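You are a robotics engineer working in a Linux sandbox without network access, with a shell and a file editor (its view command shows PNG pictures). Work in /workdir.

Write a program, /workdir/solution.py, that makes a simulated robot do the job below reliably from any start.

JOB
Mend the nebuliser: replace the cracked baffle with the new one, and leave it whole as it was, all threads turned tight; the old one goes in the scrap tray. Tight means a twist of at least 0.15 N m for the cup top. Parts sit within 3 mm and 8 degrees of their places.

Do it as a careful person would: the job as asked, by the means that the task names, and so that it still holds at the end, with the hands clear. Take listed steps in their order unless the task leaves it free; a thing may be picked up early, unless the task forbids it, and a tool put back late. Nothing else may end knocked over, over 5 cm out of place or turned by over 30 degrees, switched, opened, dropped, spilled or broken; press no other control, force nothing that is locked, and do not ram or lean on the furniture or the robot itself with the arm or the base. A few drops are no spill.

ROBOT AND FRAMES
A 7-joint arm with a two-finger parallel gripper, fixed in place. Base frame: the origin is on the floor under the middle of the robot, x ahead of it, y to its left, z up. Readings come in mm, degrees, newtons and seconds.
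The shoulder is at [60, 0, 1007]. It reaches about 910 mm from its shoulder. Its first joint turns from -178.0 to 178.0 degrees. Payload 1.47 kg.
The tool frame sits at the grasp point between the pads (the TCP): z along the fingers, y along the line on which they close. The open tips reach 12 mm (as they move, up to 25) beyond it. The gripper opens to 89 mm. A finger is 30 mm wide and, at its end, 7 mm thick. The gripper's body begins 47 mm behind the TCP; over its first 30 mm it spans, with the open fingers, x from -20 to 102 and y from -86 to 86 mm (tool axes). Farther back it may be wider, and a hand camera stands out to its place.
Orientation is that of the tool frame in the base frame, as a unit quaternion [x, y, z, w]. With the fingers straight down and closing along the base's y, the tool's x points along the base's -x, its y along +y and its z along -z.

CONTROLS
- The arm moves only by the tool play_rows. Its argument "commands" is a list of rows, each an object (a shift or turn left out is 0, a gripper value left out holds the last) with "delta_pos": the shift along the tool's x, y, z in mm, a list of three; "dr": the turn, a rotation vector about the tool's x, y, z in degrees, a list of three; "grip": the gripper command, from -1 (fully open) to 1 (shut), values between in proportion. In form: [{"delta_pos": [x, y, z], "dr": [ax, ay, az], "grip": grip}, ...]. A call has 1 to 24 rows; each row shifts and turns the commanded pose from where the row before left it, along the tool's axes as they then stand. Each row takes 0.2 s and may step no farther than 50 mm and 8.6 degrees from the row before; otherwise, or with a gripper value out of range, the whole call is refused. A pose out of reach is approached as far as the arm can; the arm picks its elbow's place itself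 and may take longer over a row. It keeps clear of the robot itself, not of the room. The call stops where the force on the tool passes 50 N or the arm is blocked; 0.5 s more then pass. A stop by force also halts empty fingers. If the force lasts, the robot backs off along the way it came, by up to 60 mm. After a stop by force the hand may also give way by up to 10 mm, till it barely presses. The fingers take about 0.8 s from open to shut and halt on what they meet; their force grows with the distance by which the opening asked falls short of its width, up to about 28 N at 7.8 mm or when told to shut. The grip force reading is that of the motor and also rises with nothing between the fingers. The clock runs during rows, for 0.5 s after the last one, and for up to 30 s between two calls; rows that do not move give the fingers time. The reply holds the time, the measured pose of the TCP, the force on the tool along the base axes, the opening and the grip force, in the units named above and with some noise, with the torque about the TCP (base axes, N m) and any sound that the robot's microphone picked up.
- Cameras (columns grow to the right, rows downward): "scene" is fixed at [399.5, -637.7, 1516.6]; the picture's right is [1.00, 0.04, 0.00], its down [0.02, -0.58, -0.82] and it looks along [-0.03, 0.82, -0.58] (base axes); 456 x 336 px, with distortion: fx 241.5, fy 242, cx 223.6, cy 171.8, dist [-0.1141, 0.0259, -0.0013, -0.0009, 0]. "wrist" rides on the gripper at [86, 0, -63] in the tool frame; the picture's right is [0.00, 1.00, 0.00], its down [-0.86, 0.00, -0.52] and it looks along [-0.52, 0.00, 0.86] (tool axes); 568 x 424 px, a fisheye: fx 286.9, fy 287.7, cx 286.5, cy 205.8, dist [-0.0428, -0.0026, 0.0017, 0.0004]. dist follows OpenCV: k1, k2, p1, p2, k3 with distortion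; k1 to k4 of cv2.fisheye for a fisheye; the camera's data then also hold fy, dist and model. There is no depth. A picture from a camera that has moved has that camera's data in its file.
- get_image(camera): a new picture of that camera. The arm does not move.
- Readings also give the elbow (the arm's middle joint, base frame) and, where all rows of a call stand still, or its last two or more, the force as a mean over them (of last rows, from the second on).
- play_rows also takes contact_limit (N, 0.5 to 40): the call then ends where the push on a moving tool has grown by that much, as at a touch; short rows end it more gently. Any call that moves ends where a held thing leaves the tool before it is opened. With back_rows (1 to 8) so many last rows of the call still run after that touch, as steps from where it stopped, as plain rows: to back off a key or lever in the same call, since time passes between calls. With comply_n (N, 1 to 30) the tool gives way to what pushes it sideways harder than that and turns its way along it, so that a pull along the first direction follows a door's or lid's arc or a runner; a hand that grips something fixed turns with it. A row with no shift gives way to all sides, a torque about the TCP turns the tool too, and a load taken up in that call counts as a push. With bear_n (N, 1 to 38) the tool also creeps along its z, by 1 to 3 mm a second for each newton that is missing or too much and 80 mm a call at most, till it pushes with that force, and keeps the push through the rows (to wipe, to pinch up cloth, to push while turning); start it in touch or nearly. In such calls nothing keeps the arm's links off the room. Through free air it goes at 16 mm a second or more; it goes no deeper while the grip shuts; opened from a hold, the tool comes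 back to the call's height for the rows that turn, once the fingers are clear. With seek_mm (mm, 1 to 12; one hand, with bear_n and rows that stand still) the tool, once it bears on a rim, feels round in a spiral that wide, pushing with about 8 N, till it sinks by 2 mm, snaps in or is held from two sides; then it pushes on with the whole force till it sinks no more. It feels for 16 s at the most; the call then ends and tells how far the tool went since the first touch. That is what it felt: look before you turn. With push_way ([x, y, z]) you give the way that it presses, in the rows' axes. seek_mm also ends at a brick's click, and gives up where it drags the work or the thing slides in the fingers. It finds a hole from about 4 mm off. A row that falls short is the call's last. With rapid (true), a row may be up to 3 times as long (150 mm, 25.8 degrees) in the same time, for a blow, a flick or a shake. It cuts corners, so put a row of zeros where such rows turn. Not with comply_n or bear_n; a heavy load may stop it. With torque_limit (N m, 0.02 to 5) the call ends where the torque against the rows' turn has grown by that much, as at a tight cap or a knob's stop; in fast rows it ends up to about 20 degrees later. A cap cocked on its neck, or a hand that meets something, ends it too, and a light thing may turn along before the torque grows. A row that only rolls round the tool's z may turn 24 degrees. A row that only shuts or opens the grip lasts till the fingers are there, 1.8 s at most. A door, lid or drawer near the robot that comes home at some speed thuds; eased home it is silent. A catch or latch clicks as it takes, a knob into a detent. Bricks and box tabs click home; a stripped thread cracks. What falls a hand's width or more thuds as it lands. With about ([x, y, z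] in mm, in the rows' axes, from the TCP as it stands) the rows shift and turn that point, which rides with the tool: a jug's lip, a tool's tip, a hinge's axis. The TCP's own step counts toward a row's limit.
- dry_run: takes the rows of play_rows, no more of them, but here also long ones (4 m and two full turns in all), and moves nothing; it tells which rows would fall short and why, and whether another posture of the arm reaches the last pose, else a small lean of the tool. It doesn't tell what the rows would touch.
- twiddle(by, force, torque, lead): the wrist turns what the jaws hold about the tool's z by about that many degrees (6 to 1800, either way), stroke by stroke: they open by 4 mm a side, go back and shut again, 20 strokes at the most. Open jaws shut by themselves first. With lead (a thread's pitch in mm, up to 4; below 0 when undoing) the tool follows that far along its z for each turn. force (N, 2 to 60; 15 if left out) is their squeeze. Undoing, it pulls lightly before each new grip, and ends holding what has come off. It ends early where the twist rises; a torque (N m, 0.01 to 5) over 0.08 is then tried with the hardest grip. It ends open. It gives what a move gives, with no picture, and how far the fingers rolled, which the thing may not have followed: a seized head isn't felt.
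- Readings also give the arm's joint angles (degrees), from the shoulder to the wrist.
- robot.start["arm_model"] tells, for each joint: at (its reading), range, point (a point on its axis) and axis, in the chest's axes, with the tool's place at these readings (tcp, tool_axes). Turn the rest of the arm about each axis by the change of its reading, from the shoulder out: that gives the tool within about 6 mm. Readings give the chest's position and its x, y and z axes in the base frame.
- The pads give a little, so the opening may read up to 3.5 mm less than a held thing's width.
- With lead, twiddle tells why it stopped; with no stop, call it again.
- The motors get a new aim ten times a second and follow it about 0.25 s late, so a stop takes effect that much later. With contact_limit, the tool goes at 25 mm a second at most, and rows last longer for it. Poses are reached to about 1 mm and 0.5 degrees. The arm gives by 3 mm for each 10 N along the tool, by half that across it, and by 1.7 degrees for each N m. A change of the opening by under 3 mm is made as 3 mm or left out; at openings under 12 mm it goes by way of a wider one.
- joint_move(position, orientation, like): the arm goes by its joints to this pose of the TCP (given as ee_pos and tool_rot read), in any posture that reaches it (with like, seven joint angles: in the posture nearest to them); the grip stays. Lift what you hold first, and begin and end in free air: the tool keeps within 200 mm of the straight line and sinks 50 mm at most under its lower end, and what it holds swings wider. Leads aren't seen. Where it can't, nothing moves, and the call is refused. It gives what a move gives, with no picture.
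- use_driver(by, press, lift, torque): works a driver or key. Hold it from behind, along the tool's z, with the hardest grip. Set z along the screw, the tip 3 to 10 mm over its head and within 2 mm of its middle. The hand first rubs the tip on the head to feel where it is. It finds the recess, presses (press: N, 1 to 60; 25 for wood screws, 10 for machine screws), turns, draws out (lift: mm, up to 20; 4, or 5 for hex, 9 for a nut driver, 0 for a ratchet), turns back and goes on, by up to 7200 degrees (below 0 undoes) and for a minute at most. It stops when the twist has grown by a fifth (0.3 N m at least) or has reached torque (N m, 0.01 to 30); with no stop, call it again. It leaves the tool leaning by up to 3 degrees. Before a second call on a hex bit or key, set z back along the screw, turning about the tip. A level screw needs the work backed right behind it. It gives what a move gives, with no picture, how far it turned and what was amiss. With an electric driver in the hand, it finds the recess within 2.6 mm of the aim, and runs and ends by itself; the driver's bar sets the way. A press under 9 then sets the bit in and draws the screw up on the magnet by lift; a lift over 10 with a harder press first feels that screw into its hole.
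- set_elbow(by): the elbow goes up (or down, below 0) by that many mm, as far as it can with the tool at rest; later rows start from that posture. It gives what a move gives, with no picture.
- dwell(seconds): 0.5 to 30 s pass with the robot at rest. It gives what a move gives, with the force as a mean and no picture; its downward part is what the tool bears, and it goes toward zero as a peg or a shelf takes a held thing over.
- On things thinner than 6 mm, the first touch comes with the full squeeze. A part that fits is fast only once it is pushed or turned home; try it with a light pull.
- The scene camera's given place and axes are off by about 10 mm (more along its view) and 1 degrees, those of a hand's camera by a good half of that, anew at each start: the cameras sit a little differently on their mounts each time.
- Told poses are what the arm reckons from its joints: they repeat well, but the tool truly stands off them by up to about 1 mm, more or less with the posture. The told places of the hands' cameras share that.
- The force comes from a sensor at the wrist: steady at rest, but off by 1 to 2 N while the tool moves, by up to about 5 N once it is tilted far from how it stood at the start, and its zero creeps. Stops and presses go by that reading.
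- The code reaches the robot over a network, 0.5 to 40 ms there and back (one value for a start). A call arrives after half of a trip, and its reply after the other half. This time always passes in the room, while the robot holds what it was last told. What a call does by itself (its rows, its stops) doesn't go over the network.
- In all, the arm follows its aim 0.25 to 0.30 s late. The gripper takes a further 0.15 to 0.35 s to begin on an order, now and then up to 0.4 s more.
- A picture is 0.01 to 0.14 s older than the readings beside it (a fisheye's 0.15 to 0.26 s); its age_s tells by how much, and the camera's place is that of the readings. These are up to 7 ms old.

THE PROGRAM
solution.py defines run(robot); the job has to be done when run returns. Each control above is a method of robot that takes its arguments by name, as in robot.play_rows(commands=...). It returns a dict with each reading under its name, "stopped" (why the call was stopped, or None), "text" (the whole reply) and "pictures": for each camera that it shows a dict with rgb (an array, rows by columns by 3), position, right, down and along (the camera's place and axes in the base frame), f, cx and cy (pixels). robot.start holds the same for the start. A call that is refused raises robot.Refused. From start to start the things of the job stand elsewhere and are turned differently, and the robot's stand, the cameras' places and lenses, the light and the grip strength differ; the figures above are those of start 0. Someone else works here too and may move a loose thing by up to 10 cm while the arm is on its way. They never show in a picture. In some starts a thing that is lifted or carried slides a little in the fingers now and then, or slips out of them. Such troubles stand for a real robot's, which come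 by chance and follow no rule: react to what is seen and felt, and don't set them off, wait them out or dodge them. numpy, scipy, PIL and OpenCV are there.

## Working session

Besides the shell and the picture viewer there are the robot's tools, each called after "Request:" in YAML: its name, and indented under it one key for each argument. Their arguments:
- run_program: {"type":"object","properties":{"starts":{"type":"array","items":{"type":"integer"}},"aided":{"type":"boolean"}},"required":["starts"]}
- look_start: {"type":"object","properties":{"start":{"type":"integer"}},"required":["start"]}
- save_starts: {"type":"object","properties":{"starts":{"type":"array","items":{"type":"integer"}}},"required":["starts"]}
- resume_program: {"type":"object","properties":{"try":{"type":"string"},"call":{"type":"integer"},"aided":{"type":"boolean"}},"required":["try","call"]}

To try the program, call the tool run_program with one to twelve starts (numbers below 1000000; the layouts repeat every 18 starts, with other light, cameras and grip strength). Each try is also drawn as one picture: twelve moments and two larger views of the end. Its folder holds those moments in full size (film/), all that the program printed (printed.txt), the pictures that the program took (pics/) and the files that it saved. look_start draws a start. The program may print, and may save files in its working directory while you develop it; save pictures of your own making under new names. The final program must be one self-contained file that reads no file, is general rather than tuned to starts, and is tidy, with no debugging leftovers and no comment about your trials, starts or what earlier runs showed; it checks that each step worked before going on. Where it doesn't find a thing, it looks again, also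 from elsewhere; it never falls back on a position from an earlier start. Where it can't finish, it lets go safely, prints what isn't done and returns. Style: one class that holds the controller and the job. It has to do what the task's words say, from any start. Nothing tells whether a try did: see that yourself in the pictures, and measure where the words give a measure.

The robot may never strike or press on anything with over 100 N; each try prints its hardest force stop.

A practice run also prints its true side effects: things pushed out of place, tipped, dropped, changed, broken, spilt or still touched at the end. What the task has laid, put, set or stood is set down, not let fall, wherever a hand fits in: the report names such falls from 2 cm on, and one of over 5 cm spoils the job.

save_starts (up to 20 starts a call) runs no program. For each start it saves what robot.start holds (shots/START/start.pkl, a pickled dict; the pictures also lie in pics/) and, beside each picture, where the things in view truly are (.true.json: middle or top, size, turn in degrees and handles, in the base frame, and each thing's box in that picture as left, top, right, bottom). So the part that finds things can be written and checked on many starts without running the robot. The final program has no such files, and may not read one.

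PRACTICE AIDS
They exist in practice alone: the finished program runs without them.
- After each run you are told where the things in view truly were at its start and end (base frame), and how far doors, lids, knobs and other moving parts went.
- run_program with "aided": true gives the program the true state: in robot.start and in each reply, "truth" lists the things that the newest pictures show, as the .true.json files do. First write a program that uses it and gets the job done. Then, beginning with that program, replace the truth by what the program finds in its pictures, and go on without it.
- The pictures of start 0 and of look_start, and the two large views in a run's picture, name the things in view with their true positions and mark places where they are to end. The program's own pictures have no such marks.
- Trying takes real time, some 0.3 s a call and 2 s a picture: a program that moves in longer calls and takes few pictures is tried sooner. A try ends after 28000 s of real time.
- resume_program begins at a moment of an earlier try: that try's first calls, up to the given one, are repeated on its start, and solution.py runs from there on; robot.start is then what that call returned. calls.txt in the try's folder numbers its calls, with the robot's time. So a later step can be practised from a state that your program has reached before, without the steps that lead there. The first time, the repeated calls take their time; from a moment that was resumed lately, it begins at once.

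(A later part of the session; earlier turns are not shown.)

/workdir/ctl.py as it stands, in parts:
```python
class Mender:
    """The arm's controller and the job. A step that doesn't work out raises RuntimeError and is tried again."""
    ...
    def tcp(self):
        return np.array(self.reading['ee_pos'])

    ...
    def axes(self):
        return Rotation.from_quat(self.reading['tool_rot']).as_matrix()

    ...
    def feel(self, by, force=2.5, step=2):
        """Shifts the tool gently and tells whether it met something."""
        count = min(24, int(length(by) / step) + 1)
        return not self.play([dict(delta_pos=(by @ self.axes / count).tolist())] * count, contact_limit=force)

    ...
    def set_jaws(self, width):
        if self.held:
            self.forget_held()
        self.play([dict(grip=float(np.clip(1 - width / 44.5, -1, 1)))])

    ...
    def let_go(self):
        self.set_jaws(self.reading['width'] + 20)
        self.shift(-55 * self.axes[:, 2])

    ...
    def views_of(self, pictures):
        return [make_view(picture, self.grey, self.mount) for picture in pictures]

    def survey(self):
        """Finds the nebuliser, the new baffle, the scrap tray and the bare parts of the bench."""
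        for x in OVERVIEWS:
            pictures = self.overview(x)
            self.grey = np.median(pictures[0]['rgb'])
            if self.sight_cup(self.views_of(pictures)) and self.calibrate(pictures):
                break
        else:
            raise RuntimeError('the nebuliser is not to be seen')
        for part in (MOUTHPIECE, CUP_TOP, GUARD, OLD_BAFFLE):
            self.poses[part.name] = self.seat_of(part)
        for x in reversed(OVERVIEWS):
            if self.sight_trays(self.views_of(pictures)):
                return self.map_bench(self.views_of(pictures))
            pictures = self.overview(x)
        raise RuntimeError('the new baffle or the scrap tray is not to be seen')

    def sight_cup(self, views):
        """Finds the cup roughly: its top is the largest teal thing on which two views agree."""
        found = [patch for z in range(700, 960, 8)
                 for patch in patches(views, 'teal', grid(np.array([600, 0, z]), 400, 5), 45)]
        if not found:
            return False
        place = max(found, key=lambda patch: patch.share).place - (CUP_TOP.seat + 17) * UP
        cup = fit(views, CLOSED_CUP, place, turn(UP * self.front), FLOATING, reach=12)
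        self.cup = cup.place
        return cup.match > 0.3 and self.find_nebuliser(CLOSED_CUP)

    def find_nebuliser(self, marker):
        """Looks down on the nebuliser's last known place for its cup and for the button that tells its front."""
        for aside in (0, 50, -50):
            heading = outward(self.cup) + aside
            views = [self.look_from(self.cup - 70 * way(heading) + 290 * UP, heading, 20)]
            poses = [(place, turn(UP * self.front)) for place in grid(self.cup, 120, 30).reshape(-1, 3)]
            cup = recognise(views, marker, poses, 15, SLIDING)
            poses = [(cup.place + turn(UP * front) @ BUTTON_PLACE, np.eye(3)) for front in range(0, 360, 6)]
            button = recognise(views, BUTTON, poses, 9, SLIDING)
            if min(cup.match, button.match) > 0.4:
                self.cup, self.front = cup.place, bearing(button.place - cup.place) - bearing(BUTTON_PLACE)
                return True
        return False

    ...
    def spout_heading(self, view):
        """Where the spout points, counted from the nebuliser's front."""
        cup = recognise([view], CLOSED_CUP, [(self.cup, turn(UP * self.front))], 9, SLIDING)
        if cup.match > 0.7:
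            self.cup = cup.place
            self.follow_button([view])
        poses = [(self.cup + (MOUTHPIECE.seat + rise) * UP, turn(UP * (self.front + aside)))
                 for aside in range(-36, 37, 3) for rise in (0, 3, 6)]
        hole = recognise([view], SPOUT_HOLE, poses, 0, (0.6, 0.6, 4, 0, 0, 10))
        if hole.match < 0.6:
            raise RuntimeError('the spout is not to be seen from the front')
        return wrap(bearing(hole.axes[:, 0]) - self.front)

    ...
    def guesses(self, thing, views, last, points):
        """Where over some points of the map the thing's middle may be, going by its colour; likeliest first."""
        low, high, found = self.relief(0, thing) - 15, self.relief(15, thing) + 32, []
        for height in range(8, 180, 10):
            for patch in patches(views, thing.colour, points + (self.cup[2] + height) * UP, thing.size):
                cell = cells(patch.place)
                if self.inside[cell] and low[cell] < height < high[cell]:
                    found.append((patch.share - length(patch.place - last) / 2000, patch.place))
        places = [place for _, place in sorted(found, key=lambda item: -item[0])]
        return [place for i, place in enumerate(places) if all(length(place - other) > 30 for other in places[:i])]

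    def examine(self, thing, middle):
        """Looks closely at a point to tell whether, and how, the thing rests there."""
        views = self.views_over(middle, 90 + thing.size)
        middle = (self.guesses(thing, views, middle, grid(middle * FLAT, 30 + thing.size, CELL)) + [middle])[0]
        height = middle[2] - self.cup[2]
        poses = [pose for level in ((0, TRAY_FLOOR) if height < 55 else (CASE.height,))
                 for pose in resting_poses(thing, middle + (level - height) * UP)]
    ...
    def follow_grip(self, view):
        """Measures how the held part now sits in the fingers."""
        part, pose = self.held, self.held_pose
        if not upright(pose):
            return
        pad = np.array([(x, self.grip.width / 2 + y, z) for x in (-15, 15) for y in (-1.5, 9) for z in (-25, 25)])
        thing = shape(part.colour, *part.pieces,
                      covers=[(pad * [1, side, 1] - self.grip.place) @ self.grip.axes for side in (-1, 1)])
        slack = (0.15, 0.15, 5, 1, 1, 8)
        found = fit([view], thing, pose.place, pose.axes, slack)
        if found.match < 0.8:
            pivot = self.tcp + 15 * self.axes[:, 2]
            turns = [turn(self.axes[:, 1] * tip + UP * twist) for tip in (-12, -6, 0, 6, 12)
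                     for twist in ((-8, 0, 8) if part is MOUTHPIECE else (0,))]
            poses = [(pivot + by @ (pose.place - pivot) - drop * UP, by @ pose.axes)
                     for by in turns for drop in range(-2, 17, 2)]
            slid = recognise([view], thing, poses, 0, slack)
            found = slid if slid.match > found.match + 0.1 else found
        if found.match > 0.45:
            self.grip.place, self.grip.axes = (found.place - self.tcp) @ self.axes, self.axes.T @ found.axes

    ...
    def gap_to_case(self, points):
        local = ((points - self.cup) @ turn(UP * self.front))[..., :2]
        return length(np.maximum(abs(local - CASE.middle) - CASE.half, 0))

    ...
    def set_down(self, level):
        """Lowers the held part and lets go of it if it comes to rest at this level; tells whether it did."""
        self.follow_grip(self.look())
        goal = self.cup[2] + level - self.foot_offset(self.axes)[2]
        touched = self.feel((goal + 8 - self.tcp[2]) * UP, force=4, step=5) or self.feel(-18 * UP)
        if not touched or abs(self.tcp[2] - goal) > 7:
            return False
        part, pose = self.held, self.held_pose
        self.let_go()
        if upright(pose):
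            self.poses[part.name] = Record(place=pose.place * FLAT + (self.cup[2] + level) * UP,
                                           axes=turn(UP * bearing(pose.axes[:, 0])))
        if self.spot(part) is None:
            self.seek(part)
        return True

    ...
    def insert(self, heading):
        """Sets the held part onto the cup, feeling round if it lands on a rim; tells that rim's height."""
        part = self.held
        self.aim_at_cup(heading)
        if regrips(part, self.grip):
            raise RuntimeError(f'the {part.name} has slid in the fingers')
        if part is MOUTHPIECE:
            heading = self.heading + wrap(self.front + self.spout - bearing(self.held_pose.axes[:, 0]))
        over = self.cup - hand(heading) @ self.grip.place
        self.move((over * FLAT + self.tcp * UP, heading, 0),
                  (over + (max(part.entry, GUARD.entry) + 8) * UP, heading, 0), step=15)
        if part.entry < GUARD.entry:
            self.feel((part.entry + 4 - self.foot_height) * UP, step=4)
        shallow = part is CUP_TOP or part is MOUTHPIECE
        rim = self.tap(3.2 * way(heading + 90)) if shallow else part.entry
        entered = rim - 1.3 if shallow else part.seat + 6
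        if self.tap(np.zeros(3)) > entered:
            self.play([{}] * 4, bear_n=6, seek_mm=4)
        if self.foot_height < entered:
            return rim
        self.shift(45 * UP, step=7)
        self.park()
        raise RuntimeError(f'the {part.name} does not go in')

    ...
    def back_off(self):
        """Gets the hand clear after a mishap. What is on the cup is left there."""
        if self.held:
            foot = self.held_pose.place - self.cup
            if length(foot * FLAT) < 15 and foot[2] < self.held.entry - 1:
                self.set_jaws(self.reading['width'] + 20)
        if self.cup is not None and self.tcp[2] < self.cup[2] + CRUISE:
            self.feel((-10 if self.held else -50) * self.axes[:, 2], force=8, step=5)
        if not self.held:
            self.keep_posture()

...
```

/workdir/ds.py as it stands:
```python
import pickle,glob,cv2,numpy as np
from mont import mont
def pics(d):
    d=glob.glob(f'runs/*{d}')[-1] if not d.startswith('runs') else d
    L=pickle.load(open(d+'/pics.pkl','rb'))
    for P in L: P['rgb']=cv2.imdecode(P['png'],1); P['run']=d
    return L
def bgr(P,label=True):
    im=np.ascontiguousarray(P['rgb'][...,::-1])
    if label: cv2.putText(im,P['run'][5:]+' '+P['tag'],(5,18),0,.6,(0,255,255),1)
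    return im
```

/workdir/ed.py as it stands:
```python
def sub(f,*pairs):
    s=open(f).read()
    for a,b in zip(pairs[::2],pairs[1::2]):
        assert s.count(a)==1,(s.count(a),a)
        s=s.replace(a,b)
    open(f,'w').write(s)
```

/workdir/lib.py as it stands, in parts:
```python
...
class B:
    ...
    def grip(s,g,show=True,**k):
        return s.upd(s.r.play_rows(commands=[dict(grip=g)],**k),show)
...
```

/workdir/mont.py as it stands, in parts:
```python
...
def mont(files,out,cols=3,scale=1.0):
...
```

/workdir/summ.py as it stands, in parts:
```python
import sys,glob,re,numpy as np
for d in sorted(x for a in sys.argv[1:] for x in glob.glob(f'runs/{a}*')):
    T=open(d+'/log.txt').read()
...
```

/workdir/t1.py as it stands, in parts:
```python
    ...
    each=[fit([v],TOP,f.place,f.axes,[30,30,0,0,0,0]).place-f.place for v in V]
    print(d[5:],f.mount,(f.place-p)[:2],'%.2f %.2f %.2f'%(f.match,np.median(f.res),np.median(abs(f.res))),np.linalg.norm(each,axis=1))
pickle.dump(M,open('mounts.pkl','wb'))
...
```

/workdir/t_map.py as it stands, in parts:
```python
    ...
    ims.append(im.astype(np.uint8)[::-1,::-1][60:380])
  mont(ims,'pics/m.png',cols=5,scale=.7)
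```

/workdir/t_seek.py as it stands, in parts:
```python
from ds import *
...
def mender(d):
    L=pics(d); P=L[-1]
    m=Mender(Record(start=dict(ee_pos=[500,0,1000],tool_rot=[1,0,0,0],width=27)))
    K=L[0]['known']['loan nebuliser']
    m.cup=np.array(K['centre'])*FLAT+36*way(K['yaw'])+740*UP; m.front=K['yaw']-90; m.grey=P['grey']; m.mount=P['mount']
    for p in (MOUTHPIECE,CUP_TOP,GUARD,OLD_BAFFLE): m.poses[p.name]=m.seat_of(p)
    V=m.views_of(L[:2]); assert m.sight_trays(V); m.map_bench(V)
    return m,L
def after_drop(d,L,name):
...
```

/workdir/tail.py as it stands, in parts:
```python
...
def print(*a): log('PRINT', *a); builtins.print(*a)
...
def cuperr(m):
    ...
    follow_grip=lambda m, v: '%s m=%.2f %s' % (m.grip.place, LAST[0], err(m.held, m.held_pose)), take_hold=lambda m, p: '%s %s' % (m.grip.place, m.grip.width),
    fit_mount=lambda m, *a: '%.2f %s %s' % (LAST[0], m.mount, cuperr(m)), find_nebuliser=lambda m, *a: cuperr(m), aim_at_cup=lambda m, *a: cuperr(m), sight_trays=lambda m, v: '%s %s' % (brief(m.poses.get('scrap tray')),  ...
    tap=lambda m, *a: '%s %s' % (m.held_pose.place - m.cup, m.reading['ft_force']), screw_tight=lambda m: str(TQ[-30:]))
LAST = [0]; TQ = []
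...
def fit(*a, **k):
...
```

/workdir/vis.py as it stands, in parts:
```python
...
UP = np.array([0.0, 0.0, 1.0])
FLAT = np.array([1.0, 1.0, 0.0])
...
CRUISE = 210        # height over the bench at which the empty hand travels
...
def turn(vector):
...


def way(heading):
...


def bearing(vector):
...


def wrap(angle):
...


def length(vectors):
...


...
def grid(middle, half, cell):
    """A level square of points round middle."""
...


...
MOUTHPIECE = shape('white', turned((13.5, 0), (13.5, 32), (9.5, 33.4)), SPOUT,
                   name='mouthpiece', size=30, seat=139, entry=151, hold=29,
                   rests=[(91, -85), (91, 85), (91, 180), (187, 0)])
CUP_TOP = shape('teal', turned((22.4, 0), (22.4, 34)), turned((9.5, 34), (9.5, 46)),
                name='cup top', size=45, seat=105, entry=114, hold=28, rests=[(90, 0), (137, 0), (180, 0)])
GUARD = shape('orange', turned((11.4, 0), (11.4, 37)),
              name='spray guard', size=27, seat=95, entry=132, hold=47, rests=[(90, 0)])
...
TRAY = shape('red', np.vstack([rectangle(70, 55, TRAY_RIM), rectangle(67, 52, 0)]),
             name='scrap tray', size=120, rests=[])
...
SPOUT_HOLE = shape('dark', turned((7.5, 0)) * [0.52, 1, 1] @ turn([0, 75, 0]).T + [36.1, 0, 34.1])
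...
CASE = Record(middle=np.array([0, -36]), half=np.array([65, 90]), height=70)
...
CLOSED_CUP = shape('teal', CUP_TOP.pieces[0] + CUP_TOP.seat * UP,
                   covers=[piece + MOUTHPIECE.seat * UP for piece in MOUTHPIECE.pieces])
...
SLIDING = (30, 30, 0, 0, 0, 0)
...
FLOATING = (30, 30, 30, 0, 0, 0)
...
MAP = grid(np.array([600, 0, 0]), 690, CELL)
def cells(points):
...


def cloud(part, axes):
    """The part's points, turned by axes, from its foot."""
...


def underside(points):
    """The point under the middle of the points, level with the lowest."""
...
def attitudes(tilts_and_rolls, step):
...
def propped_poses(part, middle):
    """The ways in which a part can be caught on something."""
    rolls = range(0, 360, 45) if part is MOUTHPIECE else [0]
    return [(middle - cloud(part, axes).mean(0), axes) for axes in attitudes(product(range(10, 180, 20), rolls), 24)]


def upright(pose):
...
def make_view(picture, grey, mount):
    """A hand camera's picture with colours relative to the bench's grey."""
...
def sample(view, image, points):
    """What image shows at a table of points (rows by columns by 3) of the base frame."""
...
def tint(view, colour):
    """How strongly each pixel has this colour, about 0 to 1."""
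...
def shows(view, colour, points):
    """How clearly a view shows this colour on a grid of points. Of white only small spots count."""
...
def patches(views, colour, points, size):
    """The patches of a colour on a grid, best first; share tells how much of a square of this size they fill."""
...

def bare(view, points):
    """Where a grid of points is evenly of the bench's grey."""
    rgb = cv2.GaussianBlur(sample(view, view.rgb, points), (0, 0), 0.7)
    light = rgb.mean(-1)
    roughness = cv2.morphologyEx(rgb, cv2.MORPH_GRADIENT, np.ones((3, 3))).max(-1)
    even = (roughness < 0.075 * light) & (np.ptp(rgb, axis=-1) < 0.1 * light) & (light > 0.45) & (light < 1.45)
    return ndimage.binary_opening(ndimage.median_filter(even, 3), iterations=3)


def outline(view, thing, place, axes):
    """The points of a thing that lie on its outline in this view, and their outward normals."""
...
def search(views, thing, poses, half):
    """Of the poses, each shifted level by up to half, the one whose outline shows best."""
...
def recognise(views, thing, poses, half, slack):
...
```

```bash
cd /workdir && python - <<'E'
exec(open('t_seek.py').read())
np.set_printoptions(precision=2)
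L=pics('025_start42'); ims=[]
for k in (0,6):
  g=np.median(L[k]['rgb']); print(g,L[-1]['grey'],np.median(L[k]['rgb'],(0,1)))
  for gg in (g,L[-1]['grey']):
    V=[make_view(P,gg,np.zeros(6)) for P in L[k:k+2]]
    f=[p for z in range(700,960,8) for p in patches(V,'teal',grid(np.array([600,0,z]),400,5),45)]
    print(max([(round(p.share,2),tuple(p.place)) for p in f] or [0]))
    if k==0: ims+=[cv2.cvtColor((tint(V[1],'teal').clip(0,1)*255).astype(np.uint8),8)]
ims=[bgr(L[1])]+ims
L=pics('025_start41'); ims+=[bgr(P)[60:360,90:490] for P in L if P['tag'] in ('407','433','462')]
mont([cv2.resize(i,(568,424)) for i in ims],'pics/m.png',cols=3,scale=1)
E
awk '$1>=133 && $1<=190' runs/025_start40/log.txt | grep -v -E "guesses|> pick|> park" | cut -c1-150|head -22;  awk '$1>=96 && $1<=130' runs/025_start44/log.txt | grep -v -E "guesses|> pick|> park" | cut -c1-150 | head -22
```

```text
92.0 [97.04 91.04 81.55] [103.  95.  83.]
0
(np.float64(0.21), (np.float64(425.0), np.float64(-90.0), np.float64(820.0)))
97.0 [97.04 91.04 81.55] [109. 100.  87.]
(np.float64(0.13), (np.float64(430.0), np.float64(-90.0), np.float64(804.0)))
(np.float64(0.21), (np.float64(425.0), np.float64(-90.0), np.float64(820.0)))
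 133   215     MOVED new baffle [560.0, 262.0, 764.0] [475.0, 74.0, 823.0] 92.0 91
 133   220     DROP new baffle [510.   63.  103.6] gap to case 0
 134   222  PRINT Trouble: the new baffle left the fingers.
 135   224  > put_on new baffle 
 135   224    > seek new baffle 
 143   233     < examine new baffle [471.   75.  817.8] = True 0.54 err [-0.6 -0.4 -3.5] tilt 91/97
 143   233    < grip_station new baffle = [[472.4  73.5 837.3],3.9,0] 
 146   239    < spot new baffle = 1.1 at [493.2  75.  821.9] m=0.87 err [-1.6  0.1 -3.5] tilt 91/97 last 0.87
 146   239    < grip_station new baffle = [[471.4  74.  837.3],2.6,0] 
 146   239    < grip_station new baffle = [[471.4  74.  837.3],2.6,0] 
 148   241    < spot new baffle = 0.3 at [493.4  74.8 821.9] m=0.80 err [-1.4 -0.1 -3.5] tilt 91/97 last 0.80
 154   248  PRINT Trouble: the fingers missed the new baffle.
 155   251  > put_on new baffle 
 155   251    > seek new baffle 
 163   260     < examine new baffle [477.   75.  817.8] = True 0.48 err [-1.1 -1.1 -3.5] tilt 91/97
 163   260    < grip_station new baffle = [[476.5  73.1 840.5],4.5,-16] 
 166   266    < spot new baffle = 1.6 at [492.5  74.9 821.9] m=0.83 err [-2.3 -0.1 -3.5] tilt 91/97 last 0.83
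 166   266    < grip_station new baffle = [[475.4  74.  840.5],2.9,-16] 
 166   266    < grip_station new baffle = [[475.4  74.  840.5],2.9,-16] 
 168   268    < spot new baffle = 0.3 at [492.7  75.  821.9] m=0.82 err [-2.1  0.1 -3.5] tilt 91/97 last 0.82
 171   272    < take_hold new baffle = None [21.5  0.  12.9] 14.8
 171   272    < free_spot -23.2 = [[ 414.  -222.   739.8],57.9] 
  96   170    DROP spray guard [514.2 -15.7  85.1] gap to case 0
  97   171    # [516.8 -15.4 876.2] 0.0 ['stopped in row 1: the force on the tool passed its limit at 57 N (the readings are from after the stop); the
  97   171  PRINT Trouble: the spray guard left the fingers.
  98   174  > take_off spray guard 
  98   174    > seek spray guard 
 106   183     < examine spray guard [525.  -30.  837.6] = True 0.88 err [0.3 0.1 1.8] tilt 0/179
 106   183    < grip_station spray guard = [[510.7 -18.8 844.5],-43.9,40] 
 109   190    < spot spray guard = 0.9 at [523.6 -32.3 850.3] m=0.89 err [-0.4 -0.5  1.8] tilt 0/179 last 0.89
 109   190    < grip_station spray guard = [[521.3 -30.2 844.6],-44.0,-16] 
 109   190    < grip_station spray guard = [[521.3 -30.2 844.6],-44.0,-16] 
 111   194    < spot spray guard = 1.4 at [524.9 -32.9 850.3] m=0.83 err [ 1.  -1.   1.8] tilt 0/179 last 0.83
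 112   196  PRINT Trouble: something is in the way of the hand at the spray guard.
 113   199  > take_off spray guard 
 113   199    < grip_station spray guard = [[511.4 -19.9 844.5],-44.0,40] 
 115   202    < spot spray guard = 1.3 at [523.7 -32.4 850.3] m=0.90 err [-0.2 -0.6  1.8] tilt 0/179 last 0.90
 115   202    < grip_station spray guard = [[510.2 -19.5 844.5],-44.0,40] 
 115   202    < grip_station spray guard = [[510.2 -19.5 844.5],-44.0,40] 
 117   204    < spot spray guard = 0.3 at [523.6 -32.2 850.3] m=1.00 err [-0.4 -0.4  1.8] tilt 0/179 last 1.00
 120   210    < take_hold spray guard = None [17.8 -0.   7.5] 22.8
 120   210    < free_spot -33.0 = [[504.  120.  739.6],-14.9] 
 121   210    MOVED spray guard [524.0, -32.0, 831.0] [504.0, 121.0, 770.0] -121.0 72
 122   232    > set_down 0 [ 2 36  8 96  9 78 21]
```

View /workdir/pics/m.png

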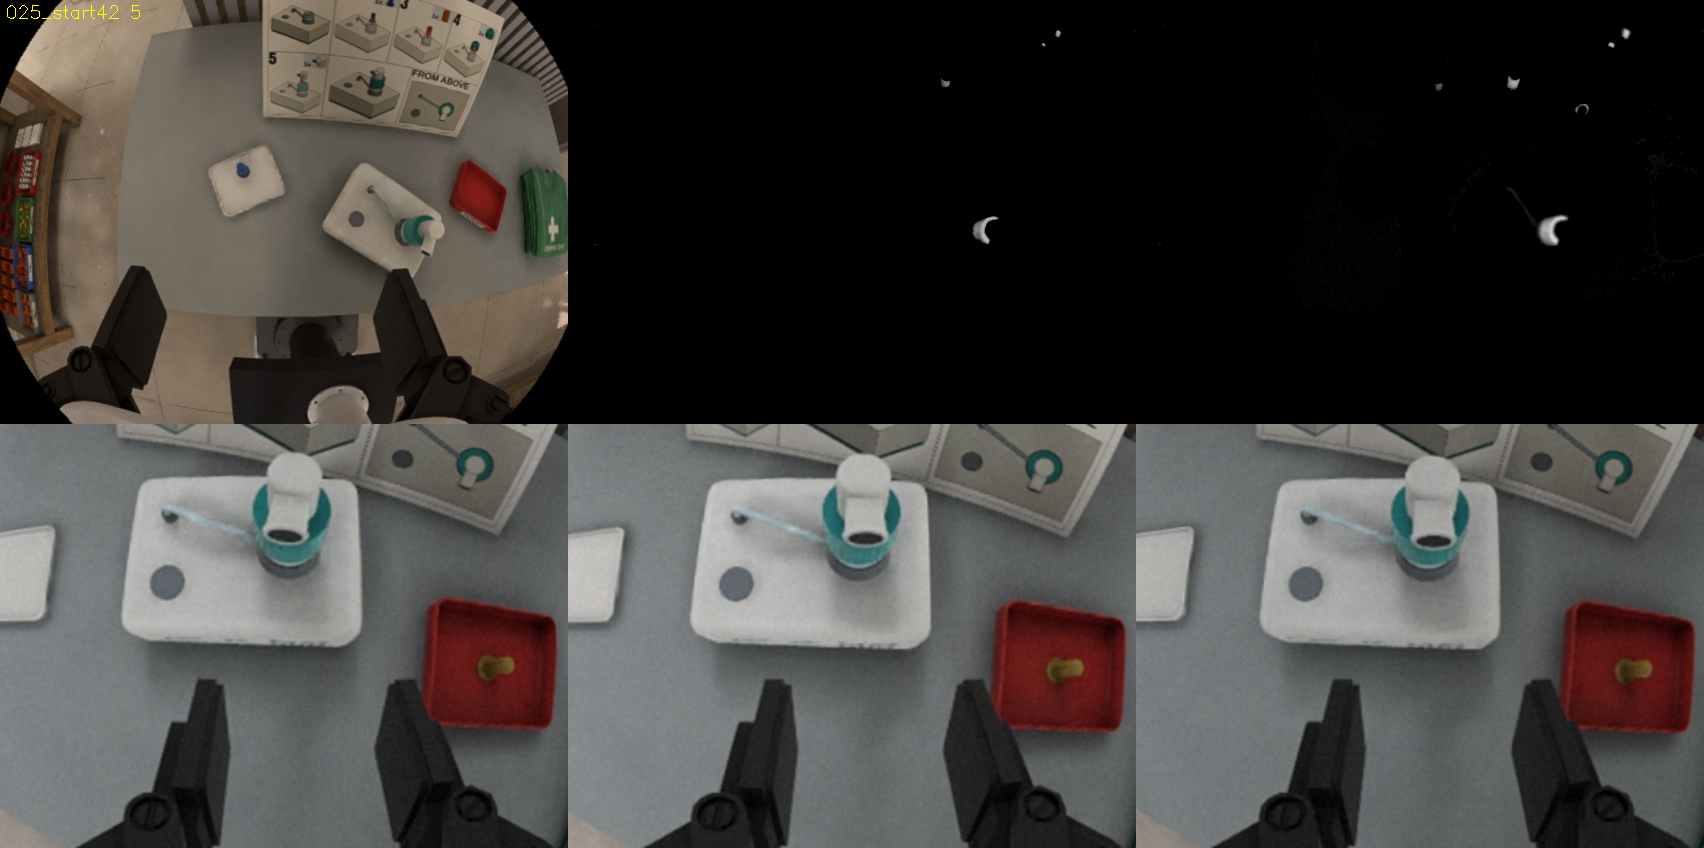

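```bash
cd /workdir && python - <<'E'
exec(open('t_seek.py').read())
np.set_printoptions(precision=1)
m,L=mender('025_start41')
for P in L:
  if P['tag'] in ('407','433','462','477'):
    v=m.views_of([P])[0]; t=P['known']['mouthpiece']; print(t['centre'],t['yaw'],t['tilt'])
    cup = recognise([v], CLOSED_CUP, [(m.cup, turn(UP * m.front))], 9, SLIDING); print(' cup',cup.place-m.cup,cup.match)
    for rises in ((0,3,6),np.arange(-3,13,1.5)):
      poses = [(cup.place + (MOUTHPIECE.seat + rise) * UP, turn(UP * (m.front + aside))) for aside in range(-36, 37, 3) for rise in rises]
      h = recognise([v], SPOUT_HOLE, poses, 0, (0.6, 0.6, 4, 0, 0, 10)); print('  ',h.place-cup.place,h.match,wrap(bearing(h.axes[:,0])+90-t['yaw']))
E
cat > t_sight.py <<'E'
exec(open('t_seek.py').read())
np.set_printoptions(precision=0)
for d in sorted(x for a in ('018','019','020','025') for x in glob.glob(f'runs/{a}*')):
    L=pics(d); K=L[0]['known']['loan nebuliser']; true=np.array(K['centre'])*FLAT+36*way(K['yaw'])+740*UP
    k=4 if d.endswith('020_start24') else 0
    g=np.median(L[k]['rgb'][100:300,150:420],(0,1)); V=[make_view(P,g,np.zeros(6)) for P in L[k:k+2]]
    out=[]
    f=[p for z in range(700,960,8) for p in patches(V,'teal',grid(np.array([600,0,z]),400,5),25)]
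    if not f: print(d,'none'); continue
    f.sort(key=lambda p:-p.share); p=f[0]; o=[q.share for q in f if length(q.place-p.place)>70]
    place=p.place-(CUP_TOP.seat+17)*UP
    a=fit(V,CLOSED_CUP,place,turn(UP*180),FLOATING,reach=12)
    b=recognise(V,CLOSED_CUP,[(place+z*UP,turn(UP*180)) for z in range(-48,49,6)],21,FLOATING)
    print(d[5:],np.round(g/L[-1]['grey']*100),'%.2f %.2f'%(p.share,max(o or [0])),place-true,a.place-true,'%.2f'%a.match,b.place-true,'%.2f'%b.match)
E
python t_sight.py
```

```text
[687.0, 41.0, 905.0] -82.0 3
 cup [ 0.7 -0.2 -0. ] 0.8128020901429026
   [  0.1  -0.  140.8] 0.3168312201897303 -25.102425378621206
   [  0.    0.1 150.2] 1.0 -0.15636616903597655
[687.0, 39.0, 904.0] -74.0 2
 cup [ 0.4  0.1 -0. ] 0.8664641782641411
   [  0.4  -0.1 150.9] 0.22875445385773976 -28.63017640386829
   [  0.1   0.1 149.1] 1.0 -0.3121483218446315
[687.0, 39.0, 904.0] -74.0 2
 cup [ 0.5  0.2 -0. ] 0.8237413913011551
   [  0.2   0.1 147.1] 1.0 -0.21127773639432235
   [  0.    0.1 147.5] 1.0 -0.23638079092822295
[687.0, 39.0, 898.0] -74.0 0
 cup [ 0.5 -0.1 -0. ] 0.8055073807511148
   [  0.1   0.1 138.9] 1.0 -0.1442545255634684
   [  0.1   0.1 138.9] 1.0 -0.1442545255634684
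018_start0 [98. 97. 93.] 0.59 0.43 [ -9.   5. -18.] [ 2. -1. -2.] 0.80 [ 2. -1. -2.] 0.79
018_start12 [96. 94. 93.] 0.67 0.56 [ -2.   1. -66.] [-7.  3. -7.] 0.66 [-7.  3. -7.] 0.65
018_start13 [99. 98. 96.] 0.64 0.49 [  2.   0. -66.] [ -4.   0. -11.] 0.75 [ -4.   0. -11.] 0.77
018_start3 [100.  98.  94.] 0.92 0.15 [ -2.   3. -34.] [-6.  5.  1.] 0.81 [-6.  5.  1.] 0.81
018_start4 [100.  99.  98.] 0.66 0.47 [  1.  10. -58.] [-4. 10. -7.] 0.73 [-4. 10. -7.] 0.75
018_start8 [103. 100.  97.] 0.56 0.21 [  9. -15. -50.] [ 2. -2.  5.] 0.70 [ 2. -2.  5.] 0.71
019_start19 [103. 101.  97.] 0.72 0.25 [ 20.   3. -50.] [2. 3. 2.] 0.83 [2. 3. 1.] 0.83
019_start20 [109. 106. 106.] 0.64 0.40 [318. 127. -42.] [293. 128.  10.] 0.25 [322. 137. -33.] 0.25
019_start23 [97. 95. 94.] 0.94 0.19 [  7.  -2. -34.] [ 4. -2. -4.] 0.80 [ 3. -2. -4.] 0.79
019_start24 [103. 103. 103.] 0.52 0.49 [ 10. -12. -66.] [ 9.  2. -3.] 0.84 [ 9.  2. -9.] 0.84
019_start25 [109. 107. 106.] 0.62 0.39 [-12.   5. -18.] [-7. -2.  7.] 0.80 [-7. -2.  7.] 0.79
019_start27 [97. 96. 93.] 0.58 0.54 [ -3.  17. -42.] [-5.  9.  9.] 0.73 [-5.  9.  9.] 0.74
019_start28 [113. 112. 111.] 0.66 0.29 [  3. -11. -34.] [ 4. -0. -1.] 0.72 [ 4. -0. -1.] 0.72
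019_start29 [102. 102. 102.] 0.71 0.51 [  8.   1. -58.] [-1.  6. -6.] 0.75 [-1.  6. -6.] 0.73
019_start32 [109. 108. 107.] 0.67 0.46 [  1.  -6. -50.] [-5.  2.  2.] 0.75 [-5.  2.  2.] 0.75
019_start33 [110. 108. 108.] 0.59 0.54 [ 10.  -5. -58.] [  6.   8. -10.] 0.67 [  6.   8. -10.] 0.66
019_start34 [97. 92. 90.] 0.78 0.00 [-10.   7. -10.] [-3. -3. -0.] 0.79 [-3. -3. -0.] 0.81
019_start35 [103. 102. 100.] 0.86 0.14 [ -4.  10. -42.] [-7.  9. -4.] 0.81 [-7.  9. -4.] 0.82
020_start20 [113. 110. 110.] 0.60 0.49 [323. 127. -50.] [324. 116. -37.] 0.13 [346. 126. -51.] 0.16
020_start24 [102. 102. 102.] 0.52 0.50 [275.  43. -42.] [274.  50.  -7.] 0.18 [278.  51. -19.] 0.22
020_start27 [95. 94. 94.] 0.56 0.48 [ -8.  17. -42.] [-7.  8. 13.] 0.66 [-7.  9.  6.] 0.76
020_start29 [99. 99. 97.] 0.69 0.49 [  8.   1. -66.] [ 1.  6. -8.] 0.77 [ 1.  6. -8.] 0.78
020_start3 [98. 95. 93.] 0.87 0.68 [  3.   3. -42.] [-6.  4.  1.] 0.78 [-6.  4.  2.] 0.78
020_start33 [108. 107. 105.] 0.50 0.49 [ 10.  -5. -66.] [ 7.  8. -9.] 0.74 [ 7.  8. -9.] 0.77
025_start36 [100.  98.  93.] 0.69 0.46 [ -9.   0. -10.] [0. 5. 8.] 0.90 [0. 5. 8.] 0.89
025_start37 [100.  98.  96.] 0.79 0.56 [ 20.   8. -58.] [ 2. 10. -2.] 0.73 [ 2. 10. -3.] 0.74
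025_start38 [129. 128. 127.] 0.51 0.33 [323. 127. -34.] [353. 126. -49.] 0.16 [327. 138. -25.] 0.24
025_start39 [101.  98.  93.] 0.92 0.44 [  8.  -2. -42.] [  3.   0. -11.] 0.85 [  3.   0. -11.] 0.85
025_start40 [97. 96. 95.] 0.70 0.59 [ 16.   5. -74.] [  1.   6. -11.] 0.76 [  1.   6. -11.] 0.76
025_start41 [96. 95. 94.] 0.93 0.69 [  7.  -7. -26.] [ 4. -7. -0.] 0.68 [ 4. -7. -0.] 0.68
025_start42 [103. 101. 101.] 0.46 0.43 [265.  48. -42.] [263.  40. -16.] 0.19 [267.  62. -20.] 0.25
025_start43 [105. 104. 104.] 0.62 0.44 [ -7.   5. -10.] [ 1. -2. -2.] 0.63 [ 1. -2. -1.] 0.64
025_start44 [102.  99.  99.] 0.56 0.55 [ -1. -15. -58.] [  3. -23. -56.] 0.54 [-7. -0. -6.] 0.73
025_start45 [96. 94. 94.] 0.61 0.51 [  2.   7. -58.] [-0.  2. -6.] 0.72 [-0.  2. -5.] 0.78
025_start46 [105. 106. 105.] 0.67 0.64 [ -2.  -6. -26.] [3. 3. 4.] 0.77 [3. 3. 4.] 0.77
025_start47 [99. 98. 99.] 0.70 0.51 [  3.   6. -34.] [4. 7. 2.] 0.82 [4. 7. 4.] 0.84
```

```bash
cd /workdir && python - <<'E'
from ed import sub
sub('vis.py',
'''    rolls = range(0, 360, 45) if part is MOUTHPIECE else [0]
    return [(middle - cloud(part, axes).mean(0), axes) for axes in attitudes(product(range(10, 180, 20), rolls), 24)]
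''','''    tilts = range(10, 100 if part is GUARD else 180, 20)
    rolls = range(0, 360, 45) if part is MOUTHPIECE else [0]
    return [(middle - cloud(part, axes).mean(0), axes) for axes in attitudes(product(tilts, rolls), 24)]


def settled(part, pose, height):
    """The pose in which a part comes to rest once it is let go of on a level surface at this height."""
    telling = np.ones(3) if part is MOUTHPIECE else UP
    axes = max(attitudes([(0, 0)] + part.rests, 2), key=lambda rest: np.sum(rest * pose.axes * telling))
    spot = (pose.place + underside(cloud(part, pose.axes))) * FLAT + height * UP
    return Record(place=spot - underside(cloud(part, axes)), axes=axes)
''',
'''def bare(view, points):''','''def distinct(found):
    """The places of patches, best first, without those that lie by a better one."""
    places = []
    for patch in sorted(found, key=lambda patch: -patch.share):
        if all(length((patch.place - other) * [1, 1, 0.5]) > 30 for other in places):
            places.append(patch.place)
    return places


def bare(view, points):''')
sub('ctl.py',
'''        """Finds the cup roughly: its top is the largest teal thing on which two views agree."""
        found = [patch for z in range(700, 960, 8)
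                 for patch in patches(views, 'teal', grid(np.array([600, 0, z]), 400, 5), 45)]
        if not found:
            return False
        place = max(found, key=lambda patch: patch.share).place - (CUP_TOP.seat + 17) * UP
        cup = fit(views, CLOSED_CUP, place, turn(UP * self.front), FLOATING, reach=12)
        self.cup = cup.place
        return cup.match > 0.3 and self.find_nebuliser(CLOSED_CUP)
''','''        """Finds the cup roughly: of the teal things on which two views agree, the one with its top's outline."""
        found = [patch for z in range(700, 960, 8)
                 for patch in patches(views, 'teal', grid(np.array([600, 0, z]), 400, 5), 25)]
        for place in distinct(found)[:8]:
            poses = [(place - drop * UP, turn(UP * self.front)) for drop in range(32, 160, 6)]
            cup = recognise(views, CLOSED_CUP, poses, 27, FLOATING)
            if cup.match > 0.45:
                self.cup = cup.place
                return self.find_nebuliser(CLOSED_CUP, FLOATING)
        return False
''',
'''    def find_nebuliser(self, marker):''','''    def find_nebuliser(self, marker, slack=SLIDING):''',
'''            cup = recognise(views, marker, poses, 15, SLIDING)
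            poses = [(cup.place''','''            cup = fit(views, marker, *search(views, marker, poses, 15), slack, reach=5)
            poses = [(cup.place''',
"self.grey = np.median(pictures[0]['rgb'])","self.grey = np.percentile(pictures[0]['rgb'][100:-100, 140:-140], 40, axis=(0, 1))",
'for rise in (0, 3, 6)]','for rise in range(0, 15, 2)]',
'''                if self.inside[cell] and low[cell] < height < high[cell]:
                    found.append((patch.share - length(patch.place - last) / 2000, patch.place))
        places = [place for _, place in sorted(found, key=lambda item: -item[0])]
        return [place for i, place in enumerate(places) if all(length(place - other) > 30 for other in places[:i])]
''','''                if self.inside[cell] and low[cell] < height < high[cell]:
                    doubt = sum(self.shows_case(view, patch.place) for view in views if thing.colour == 'white')
                    patch.share -= length(patch.place - last) / 2000 + 0.4 * doubt
                    found.append(patch)
        return distinct(found)

    def shows_case(self, view, point):
        """Whether the line of sight through a point meets the nebuliser's white case."""
        heights = self.cup[2] - view.eye[2] + np.linspace(0, CASE.height, 8)
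        return self.gap_to_case(view.eye + np.outer(heights, point - view.eye) / (point - view.eye)[2]).min() < 2
''',
'''        part, pose = self.held, self.held_pose
        self.let_go()
        if upright(pose):
            self.poses[part.name] = Record(place=pose.place * FLAT + (self.cup[2] + level) * UP,
                                           axes=turn(UP * bearing(pose.axes[:, 0])))
''','''        part = self.held
        self.let_go()
        self.poses[part.name] = settled(part, self.poses[part.name], self.cup[2] + level)
''',
'''        touched = self.feel((goal + 8 - self.tcp[2]) * UP, force=4, step=5) or self.feel(-18 * UP)
        if not touched or abs(self.tcp[2] - goal) > 7:''','''        touched = self.feel((goal + 8 - self.tcp[2]) * UP, force=4, step=5) or self.feel(-20 * UP)
        if not touched or self.tcp[2] > goal + 11:''',
'''        if self.cup is not None and self.tcp[2] < self.cup[2] + CRUISE:
''','''        elif self.dropped and self.grip:
            self.set_jaws(self.grip.width + 6)
        if self.cup is not None and self.tcp[2] < self.cup[2] + CRUISE:
''')
sub('tail.py',"find_nebuliser=lambda m, *a: cuperr(m)","find_nebuliser=lambda m, *a: '%.2f ' % LAST[0] + cuperr(m)")
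E
cat > t_guess.py <<'E'
exec(open('t_seek.py').read())
np.set_printoptions(precision=0)
END={37:(466,-167,752),38:(289,-203,752),40:(425,-61,757),42:(366,-207,752),46:(454,-115,752),47:(387,-84,757)}
for s,t in END.items():
    m,L=mender(f'025_start{s}'); A=after_drop(s,L,'mouthpiece'); t=np.array(t)
    last=m.cup+np.array([0,-50,0])
    O=[P for P in A if P['ee'][2]>1140]
    for V in (A[:2],O[:2],O[2:4]):
        V=m.views_of(V); t0=time.time(); G=m.guesses(MOUTHPIECE,V,last,MAP)
        print(s,[i for i,g in enumerate(G) if length(g-t)<25],[g-t for g in G[:3]],'%.1fs'%(time.time()-t0))
E
python t_guess.py
cat > t_sight.py <<'E'
exec(open('t_seek.py').read())
np.set_printoptions(precision=0)
for d in sorted(x for a in sys.argv[1:] for x in glob.glob(f'runs/{a}*')):
    L=pics(d); K=L[0]['known']['loan nebuliser']; true=np.array(K['centre'])*FLAT+36*way(K['yaw'])+740*UP
    m=Mender(Record(start={})); m.grey=np.percentile(L[0]['rgb'][100:-100, 140:-140], 40, axis=(0, 1))
    P=[P for P in L if P['ee'][2]<1100][0]; c=[]
    m.look_from=lambda *a: c.append(m.cup-true) or m.views_of([P])[0]
    r=m.sight_cup(m.views_of(L[:2]))
    print(d[5:],r,c[:1],r and m.cup-true,r and round(wrap(m.front+90-K['yaw'])),end=' | ')
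E
python t_sight.py 018 019 020 025 | sed 's/array//g'
```

```text
37 [2] [array([296., 335.,  46.]), array([  47., -292.,   46.]), array([-7., 11., -4.])] 1.4s
37 [1] [array([  50., -292.,   46.]), array([-4., 11.,  6.]), array([  41., -265.,   76.])] 1.4s
37 [1] [array([  47., -292.,   46.]), array([-4., 14.,  6.]), array([407.,  41., 156.])] 1.4s
38 [4] [array([179., 269.,   6.]), array([221., 284.,  -4.]), array([389., 110.,  46.])] 1.3s
38 [5] [array([179., 284.,  -4.]), array([224., 287.,   6.]), array([173., 344.,   6.])] 1.3s
38 [3] [array([179., 281.,  -4.]), array([224., 287.,   6.]), array([221., 350.,   6.])] 1.2s
40 [] [array([-80., 616.,  11.]), array([  31., -401.,   31.]), array([ 145., -164.,   11.])] 1.3s
40 [20] [array([283., -71.,  41.]), array([265.,   4.,  31.]), array([268., 127.,  31.])] 1.3s
40 [42] [array([283., -71.,  31.]), array([316., 220.,  71.]), array([271.,   4.,  31.])] 1.3s
42 [3] [array([153., 321.,  16.]), array([189., 342.,   6.]), array([270., 210.,  46.])] 1.2s
42 [2] [array([201., 363.,  -4.]), array([  45., -348.,   46.]), array([ 3., -9., -4.])] 1.2s
42 [2] [array([201., 363.,  -4.]), array([  45., -348.,   46.]), array([ 3., -6.,  6.])] 1.2s
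46 [2] [array([155., -83.,  -4.]), array([347., 262.,  26.]), array([11., -2.,  6.])] 1.2s
46 [4] [array([287.,  10.,  36.]), array([278., 121.,  36.]), array([   8., -437.,   46.])] 1.3s
46 [] [array([287.,   4.,  46.]), array([   5., -449.,   36.]), array([   8., -416.,   66.])] 1.2s
47 [7] [array([306., 201.,  21.]), array([  24., -375.,   41.]), array([216., -30.,  -9.])] 1.2s
47 [10] [array([303., 177.,  11.]), array([  24., -372.,   41.]), array([264., 165.,  81.])] 1.2s
47 [5] [array([306., 198.,  21.]), array([  24., -372.,   41.]), array([  30., -342.,   71.])] 1.3s
018_start0 True [([ 2., -1., -3.])] [  1.  -0. -10.] 1 | 018_start12 True [([-7.,  3., -6.])] [-6.  3. -7.] 0 | 018_start13 True [([ -4.,   0., -11.])] [ -3.  -1. -12.] 1 | 018_start3 True [([-6.,  5.,  0.])] [-5.  3. -3.] 1 | 018_start4 True [([-4., 10., -7.])] [ -4.   9. -12.] 1 | 018_start8 True [([ 2., -2.,  5.])] [ 1. -3.  1.] 0 | 019_start19 True [([2., 3., 2.])] [ 2.  2. -3.] 1 | 019_start20 True [([-4.,  9., -3.])] [-0.  9. -6.] 1 | 019_start23 True [([ 4., -2., -4.])] [ 3. -4. -9.] 1 | 019_start24 True [([ 9.,  2., -3.])] [ 7. -2. -4.] 0 | 019_start25 True [([-7., -2.,  7.])] [-2.  1.  5.] 1 | 019_start27 True [([-5.,  9.,  9.])] [-4.  8.  5.] 0 | 019_start28 True [([ 4., -0., -1.])] [ 3. -0. -7.] 1 | 019_start29 True [([-1.,  6.,  1.])] [-1.  5. -7.] 1 | 019_start32 True [([-5.,  2.,  2.])] [-2.  1. -0.] 0 | 019_start33 True [([  6.,   8., -10.])] [  4.   6. -10.] 1 | 019_start34 True [([-3., -3., -0.])] [-3. -2. -2.] 0 | 019_start35 True [([-7.,  9., -4.])] [ -6.   8. -13.] 0 | 020_start20 True [([-4.,  9., -4.])] [-0.  9. -6.] 1 | 020_start24 True [([ 9.,  2., -5.])] [ 7. -2. -4.] 0 | 020_start27 True [([-7.,  9.,  7.])] [-4.  8.  5.] 0 | 020_start29 True [([ 0.,  6., -7.])] [-1.  5. -7.]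 1 | 020_start3 True [([-6.,  4.,  2.])] [-5.  3. -3.] 1 | 020_start33 True [([ 7.,  8., -9.])] [ 4.  6. -9.] 1 | 025_start36 True [([0., 5., 8.])] [3. 4. 6.] 0 | 025_start37 True [([ 2.,  9., -2.])] [ 1. 10. -7.] 1 | 025_start38 True [([1., 4., 1.])] [-1.  6. -2.] 2 | 025_start39 True [([  3.,   0., -11.])] [  0.   0. -15.] 1 | 025_start40 True [([  1.,   6., -11.])] [ 1.  6. -9.] 1 | 025_start41 True [([ 4., -7., -0.])] [ 3. -7. -6.] 0 | 025_start42 True [([-1., 13.,  3.])] [ 3. 11.  2.] 1 | 025_start43 True [([ 1., -2., -2.])] [ 0. -1. -7.] 1 | 025_start44 True [([-8., -0.,  4.])] [-7. -1. -1.] 1 | 025_start45 True [([-1.,  2., -6.])] [-1.  2. -5.] 1 | 025_start46 True [([3., 3., 4.])] [3. 1. 0.] 1 | 025_start47 True [([4., 7., 4.])] [ 5.  5. -2.] 1 | 
```

```bash
cd /workdir && python - <<'E'
from ed import sub
sub('ctl.py','return self.find_nebuliser(CLOSED_CUP, FLOATING)','return self.find_nebuliser(CLOSED_CUP)',
'def find_nebuliser(self, marker, slack=SLIDING):','def find_nebuliser(self, marker):',
'cup = fit(views, marker, *search(views, marker, poses, 15), slack, reach=5)','cup = recognise(views, marker, poses, 15, SLIDING)',
'''                    doubt = sum(self.shows_case(view, patch.place) for view in views if thing.colour == 'white')
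                    patch.share -= length(patch.place - last) / 2000 + 0.4 * doubt
''','''                    doubt = sum(self.white_anyway(view, patch.place) for view in views if thing.colour == 'white')
                    patch.share = (patch.share - length(patch.place - last) / 2000) / (1 + doubt)
''',
'''    def shows_case(self, view, point):
        """Whether the line of sight through a point meets the nebuliser's white case."""
        heights = self.cup[2] - view.eye[2] + np.linspace(0, CASE.height, 8)
        return self.gap_to_case(view.eye + np.outer(heights, point - view.eye) / (point - view.eye)[2]).min() < 2
''','''    def white_anyway(self, view, point):
        """Whether the line of sight through a point meets anything but the bare bench or the scrap tray."""
        heights = self.cup[2] - view.eye[2] + np.linspace(0, CASE.height, 8)
        line = view.eye + np.outer(heights, point - view.eye) / (point - view.eye)[2]
        plain = self.room[cells(point)] > 0 or length(point - self.poses[TRAY.name].place) < 90
        return self.gap_to_case(line).min() < 2 or not plain
''')
E
cat >> t_guess.py <<'E'
m,L=mender('025_start40'); A=after_drop(40,L,'mouthpiece'); O=[P for P in A if P['ee'][2]>1140]
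g=grid(np.array([450,-40,757.]),120,3); ims=[]
for v in m.views_of(A[:2]+O[:2]):
    ims+=[cv2.resize(np.hstack([(sample(v,v.rgb,g)[...,::-1]*120).clip(0,255),np.dstack([shows(v,'white',g)*255]*3)]).astype(np.uint8),None,fx=4,fy=4)]
mont(ims,'pics/m.png',cols=2,scale=1)
E
python t_guess.py | sed 's/array//g'
```

```text
37 [0] [([-7., 11., -4.]), ([209.,   8.,   6.]), ([ 131., -157.,    6.])] 1.3s
37 [0] [([-4., 11.,  6.]), ([ 128., -154.,   16.]), ([125., 113.,  56.])] 1.3s
37 [0] [([-4., 14.,  6.]), ([125., 116.,  56.]), ([128., 266.,  46.])] 1.3s
38 [0] [([  2., -13.,   6.]), ([236., -91.,   6.]), ([203., 197.,  86.])] 1.2s
38 [0] [([  2., -13.,   6.]), ([ 236., -229.,    6.]), ([77., 41., 46.])] 1.2s
38 [0] [([ -1., -16.,   6.]), ([167.,  32.,  46.]), ([173., 164.,  46.])] 1.2s
40 [] [([ 145., -164.,   11.]), ([ -80., -479.,   -9.]), ([ -68., -446.,   11.])] 1.1s
40 [0] [([10., -2., -9.]), ([547., -77.,   1.]), ([52., 22., 51.])] 1.2s
40 [31] [([142.,  37.,  41.]), ([52., 28., 61.]), ([46., 97., 81.])] 1.1s
42 [0] [([ 3., -6.,  6.]), ([-81., 609.,  16.]), ([138., -60.,  16.])] 1.1s
42 [0] [([ 3., -9., -4.]), ([117., 204.,  56.]), ([105.,  96.,  46.])] 1.1s
42 [0] [([ 3., -6.,  6.]), ([153., 183.,  46.]), ([117., 207.,  46.])] 1.1s
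46 [1] [([155., -83.,  -4.]), ([11., -2.,  6.]), ([356., 271.,  16.])] 1.1s
46 [0] [([11., -2., -4.]), ([ 494., -251.,   26.]), ([170., 109.,  46.])] 1.1s
46 [] [([92., -8., 56.]), ([167., 109.,  46.]), ([197.,  49.,  46.])] 1.1s
47 [4] [([216., -30.,  -9.]), ([ 27., 612.,  11.]), ([171., -33.,   1.])] 1.2s
47 [12] [([312., 174.,  -9.]), ([111.,  54.,  71.]), ([198., 156.,  41.])] 1.1s
47 [2] [([177., -33.,   1.]), ([ 516., -234.,   21.]), ([ 6.,  0., -9.])] 1.1s
```

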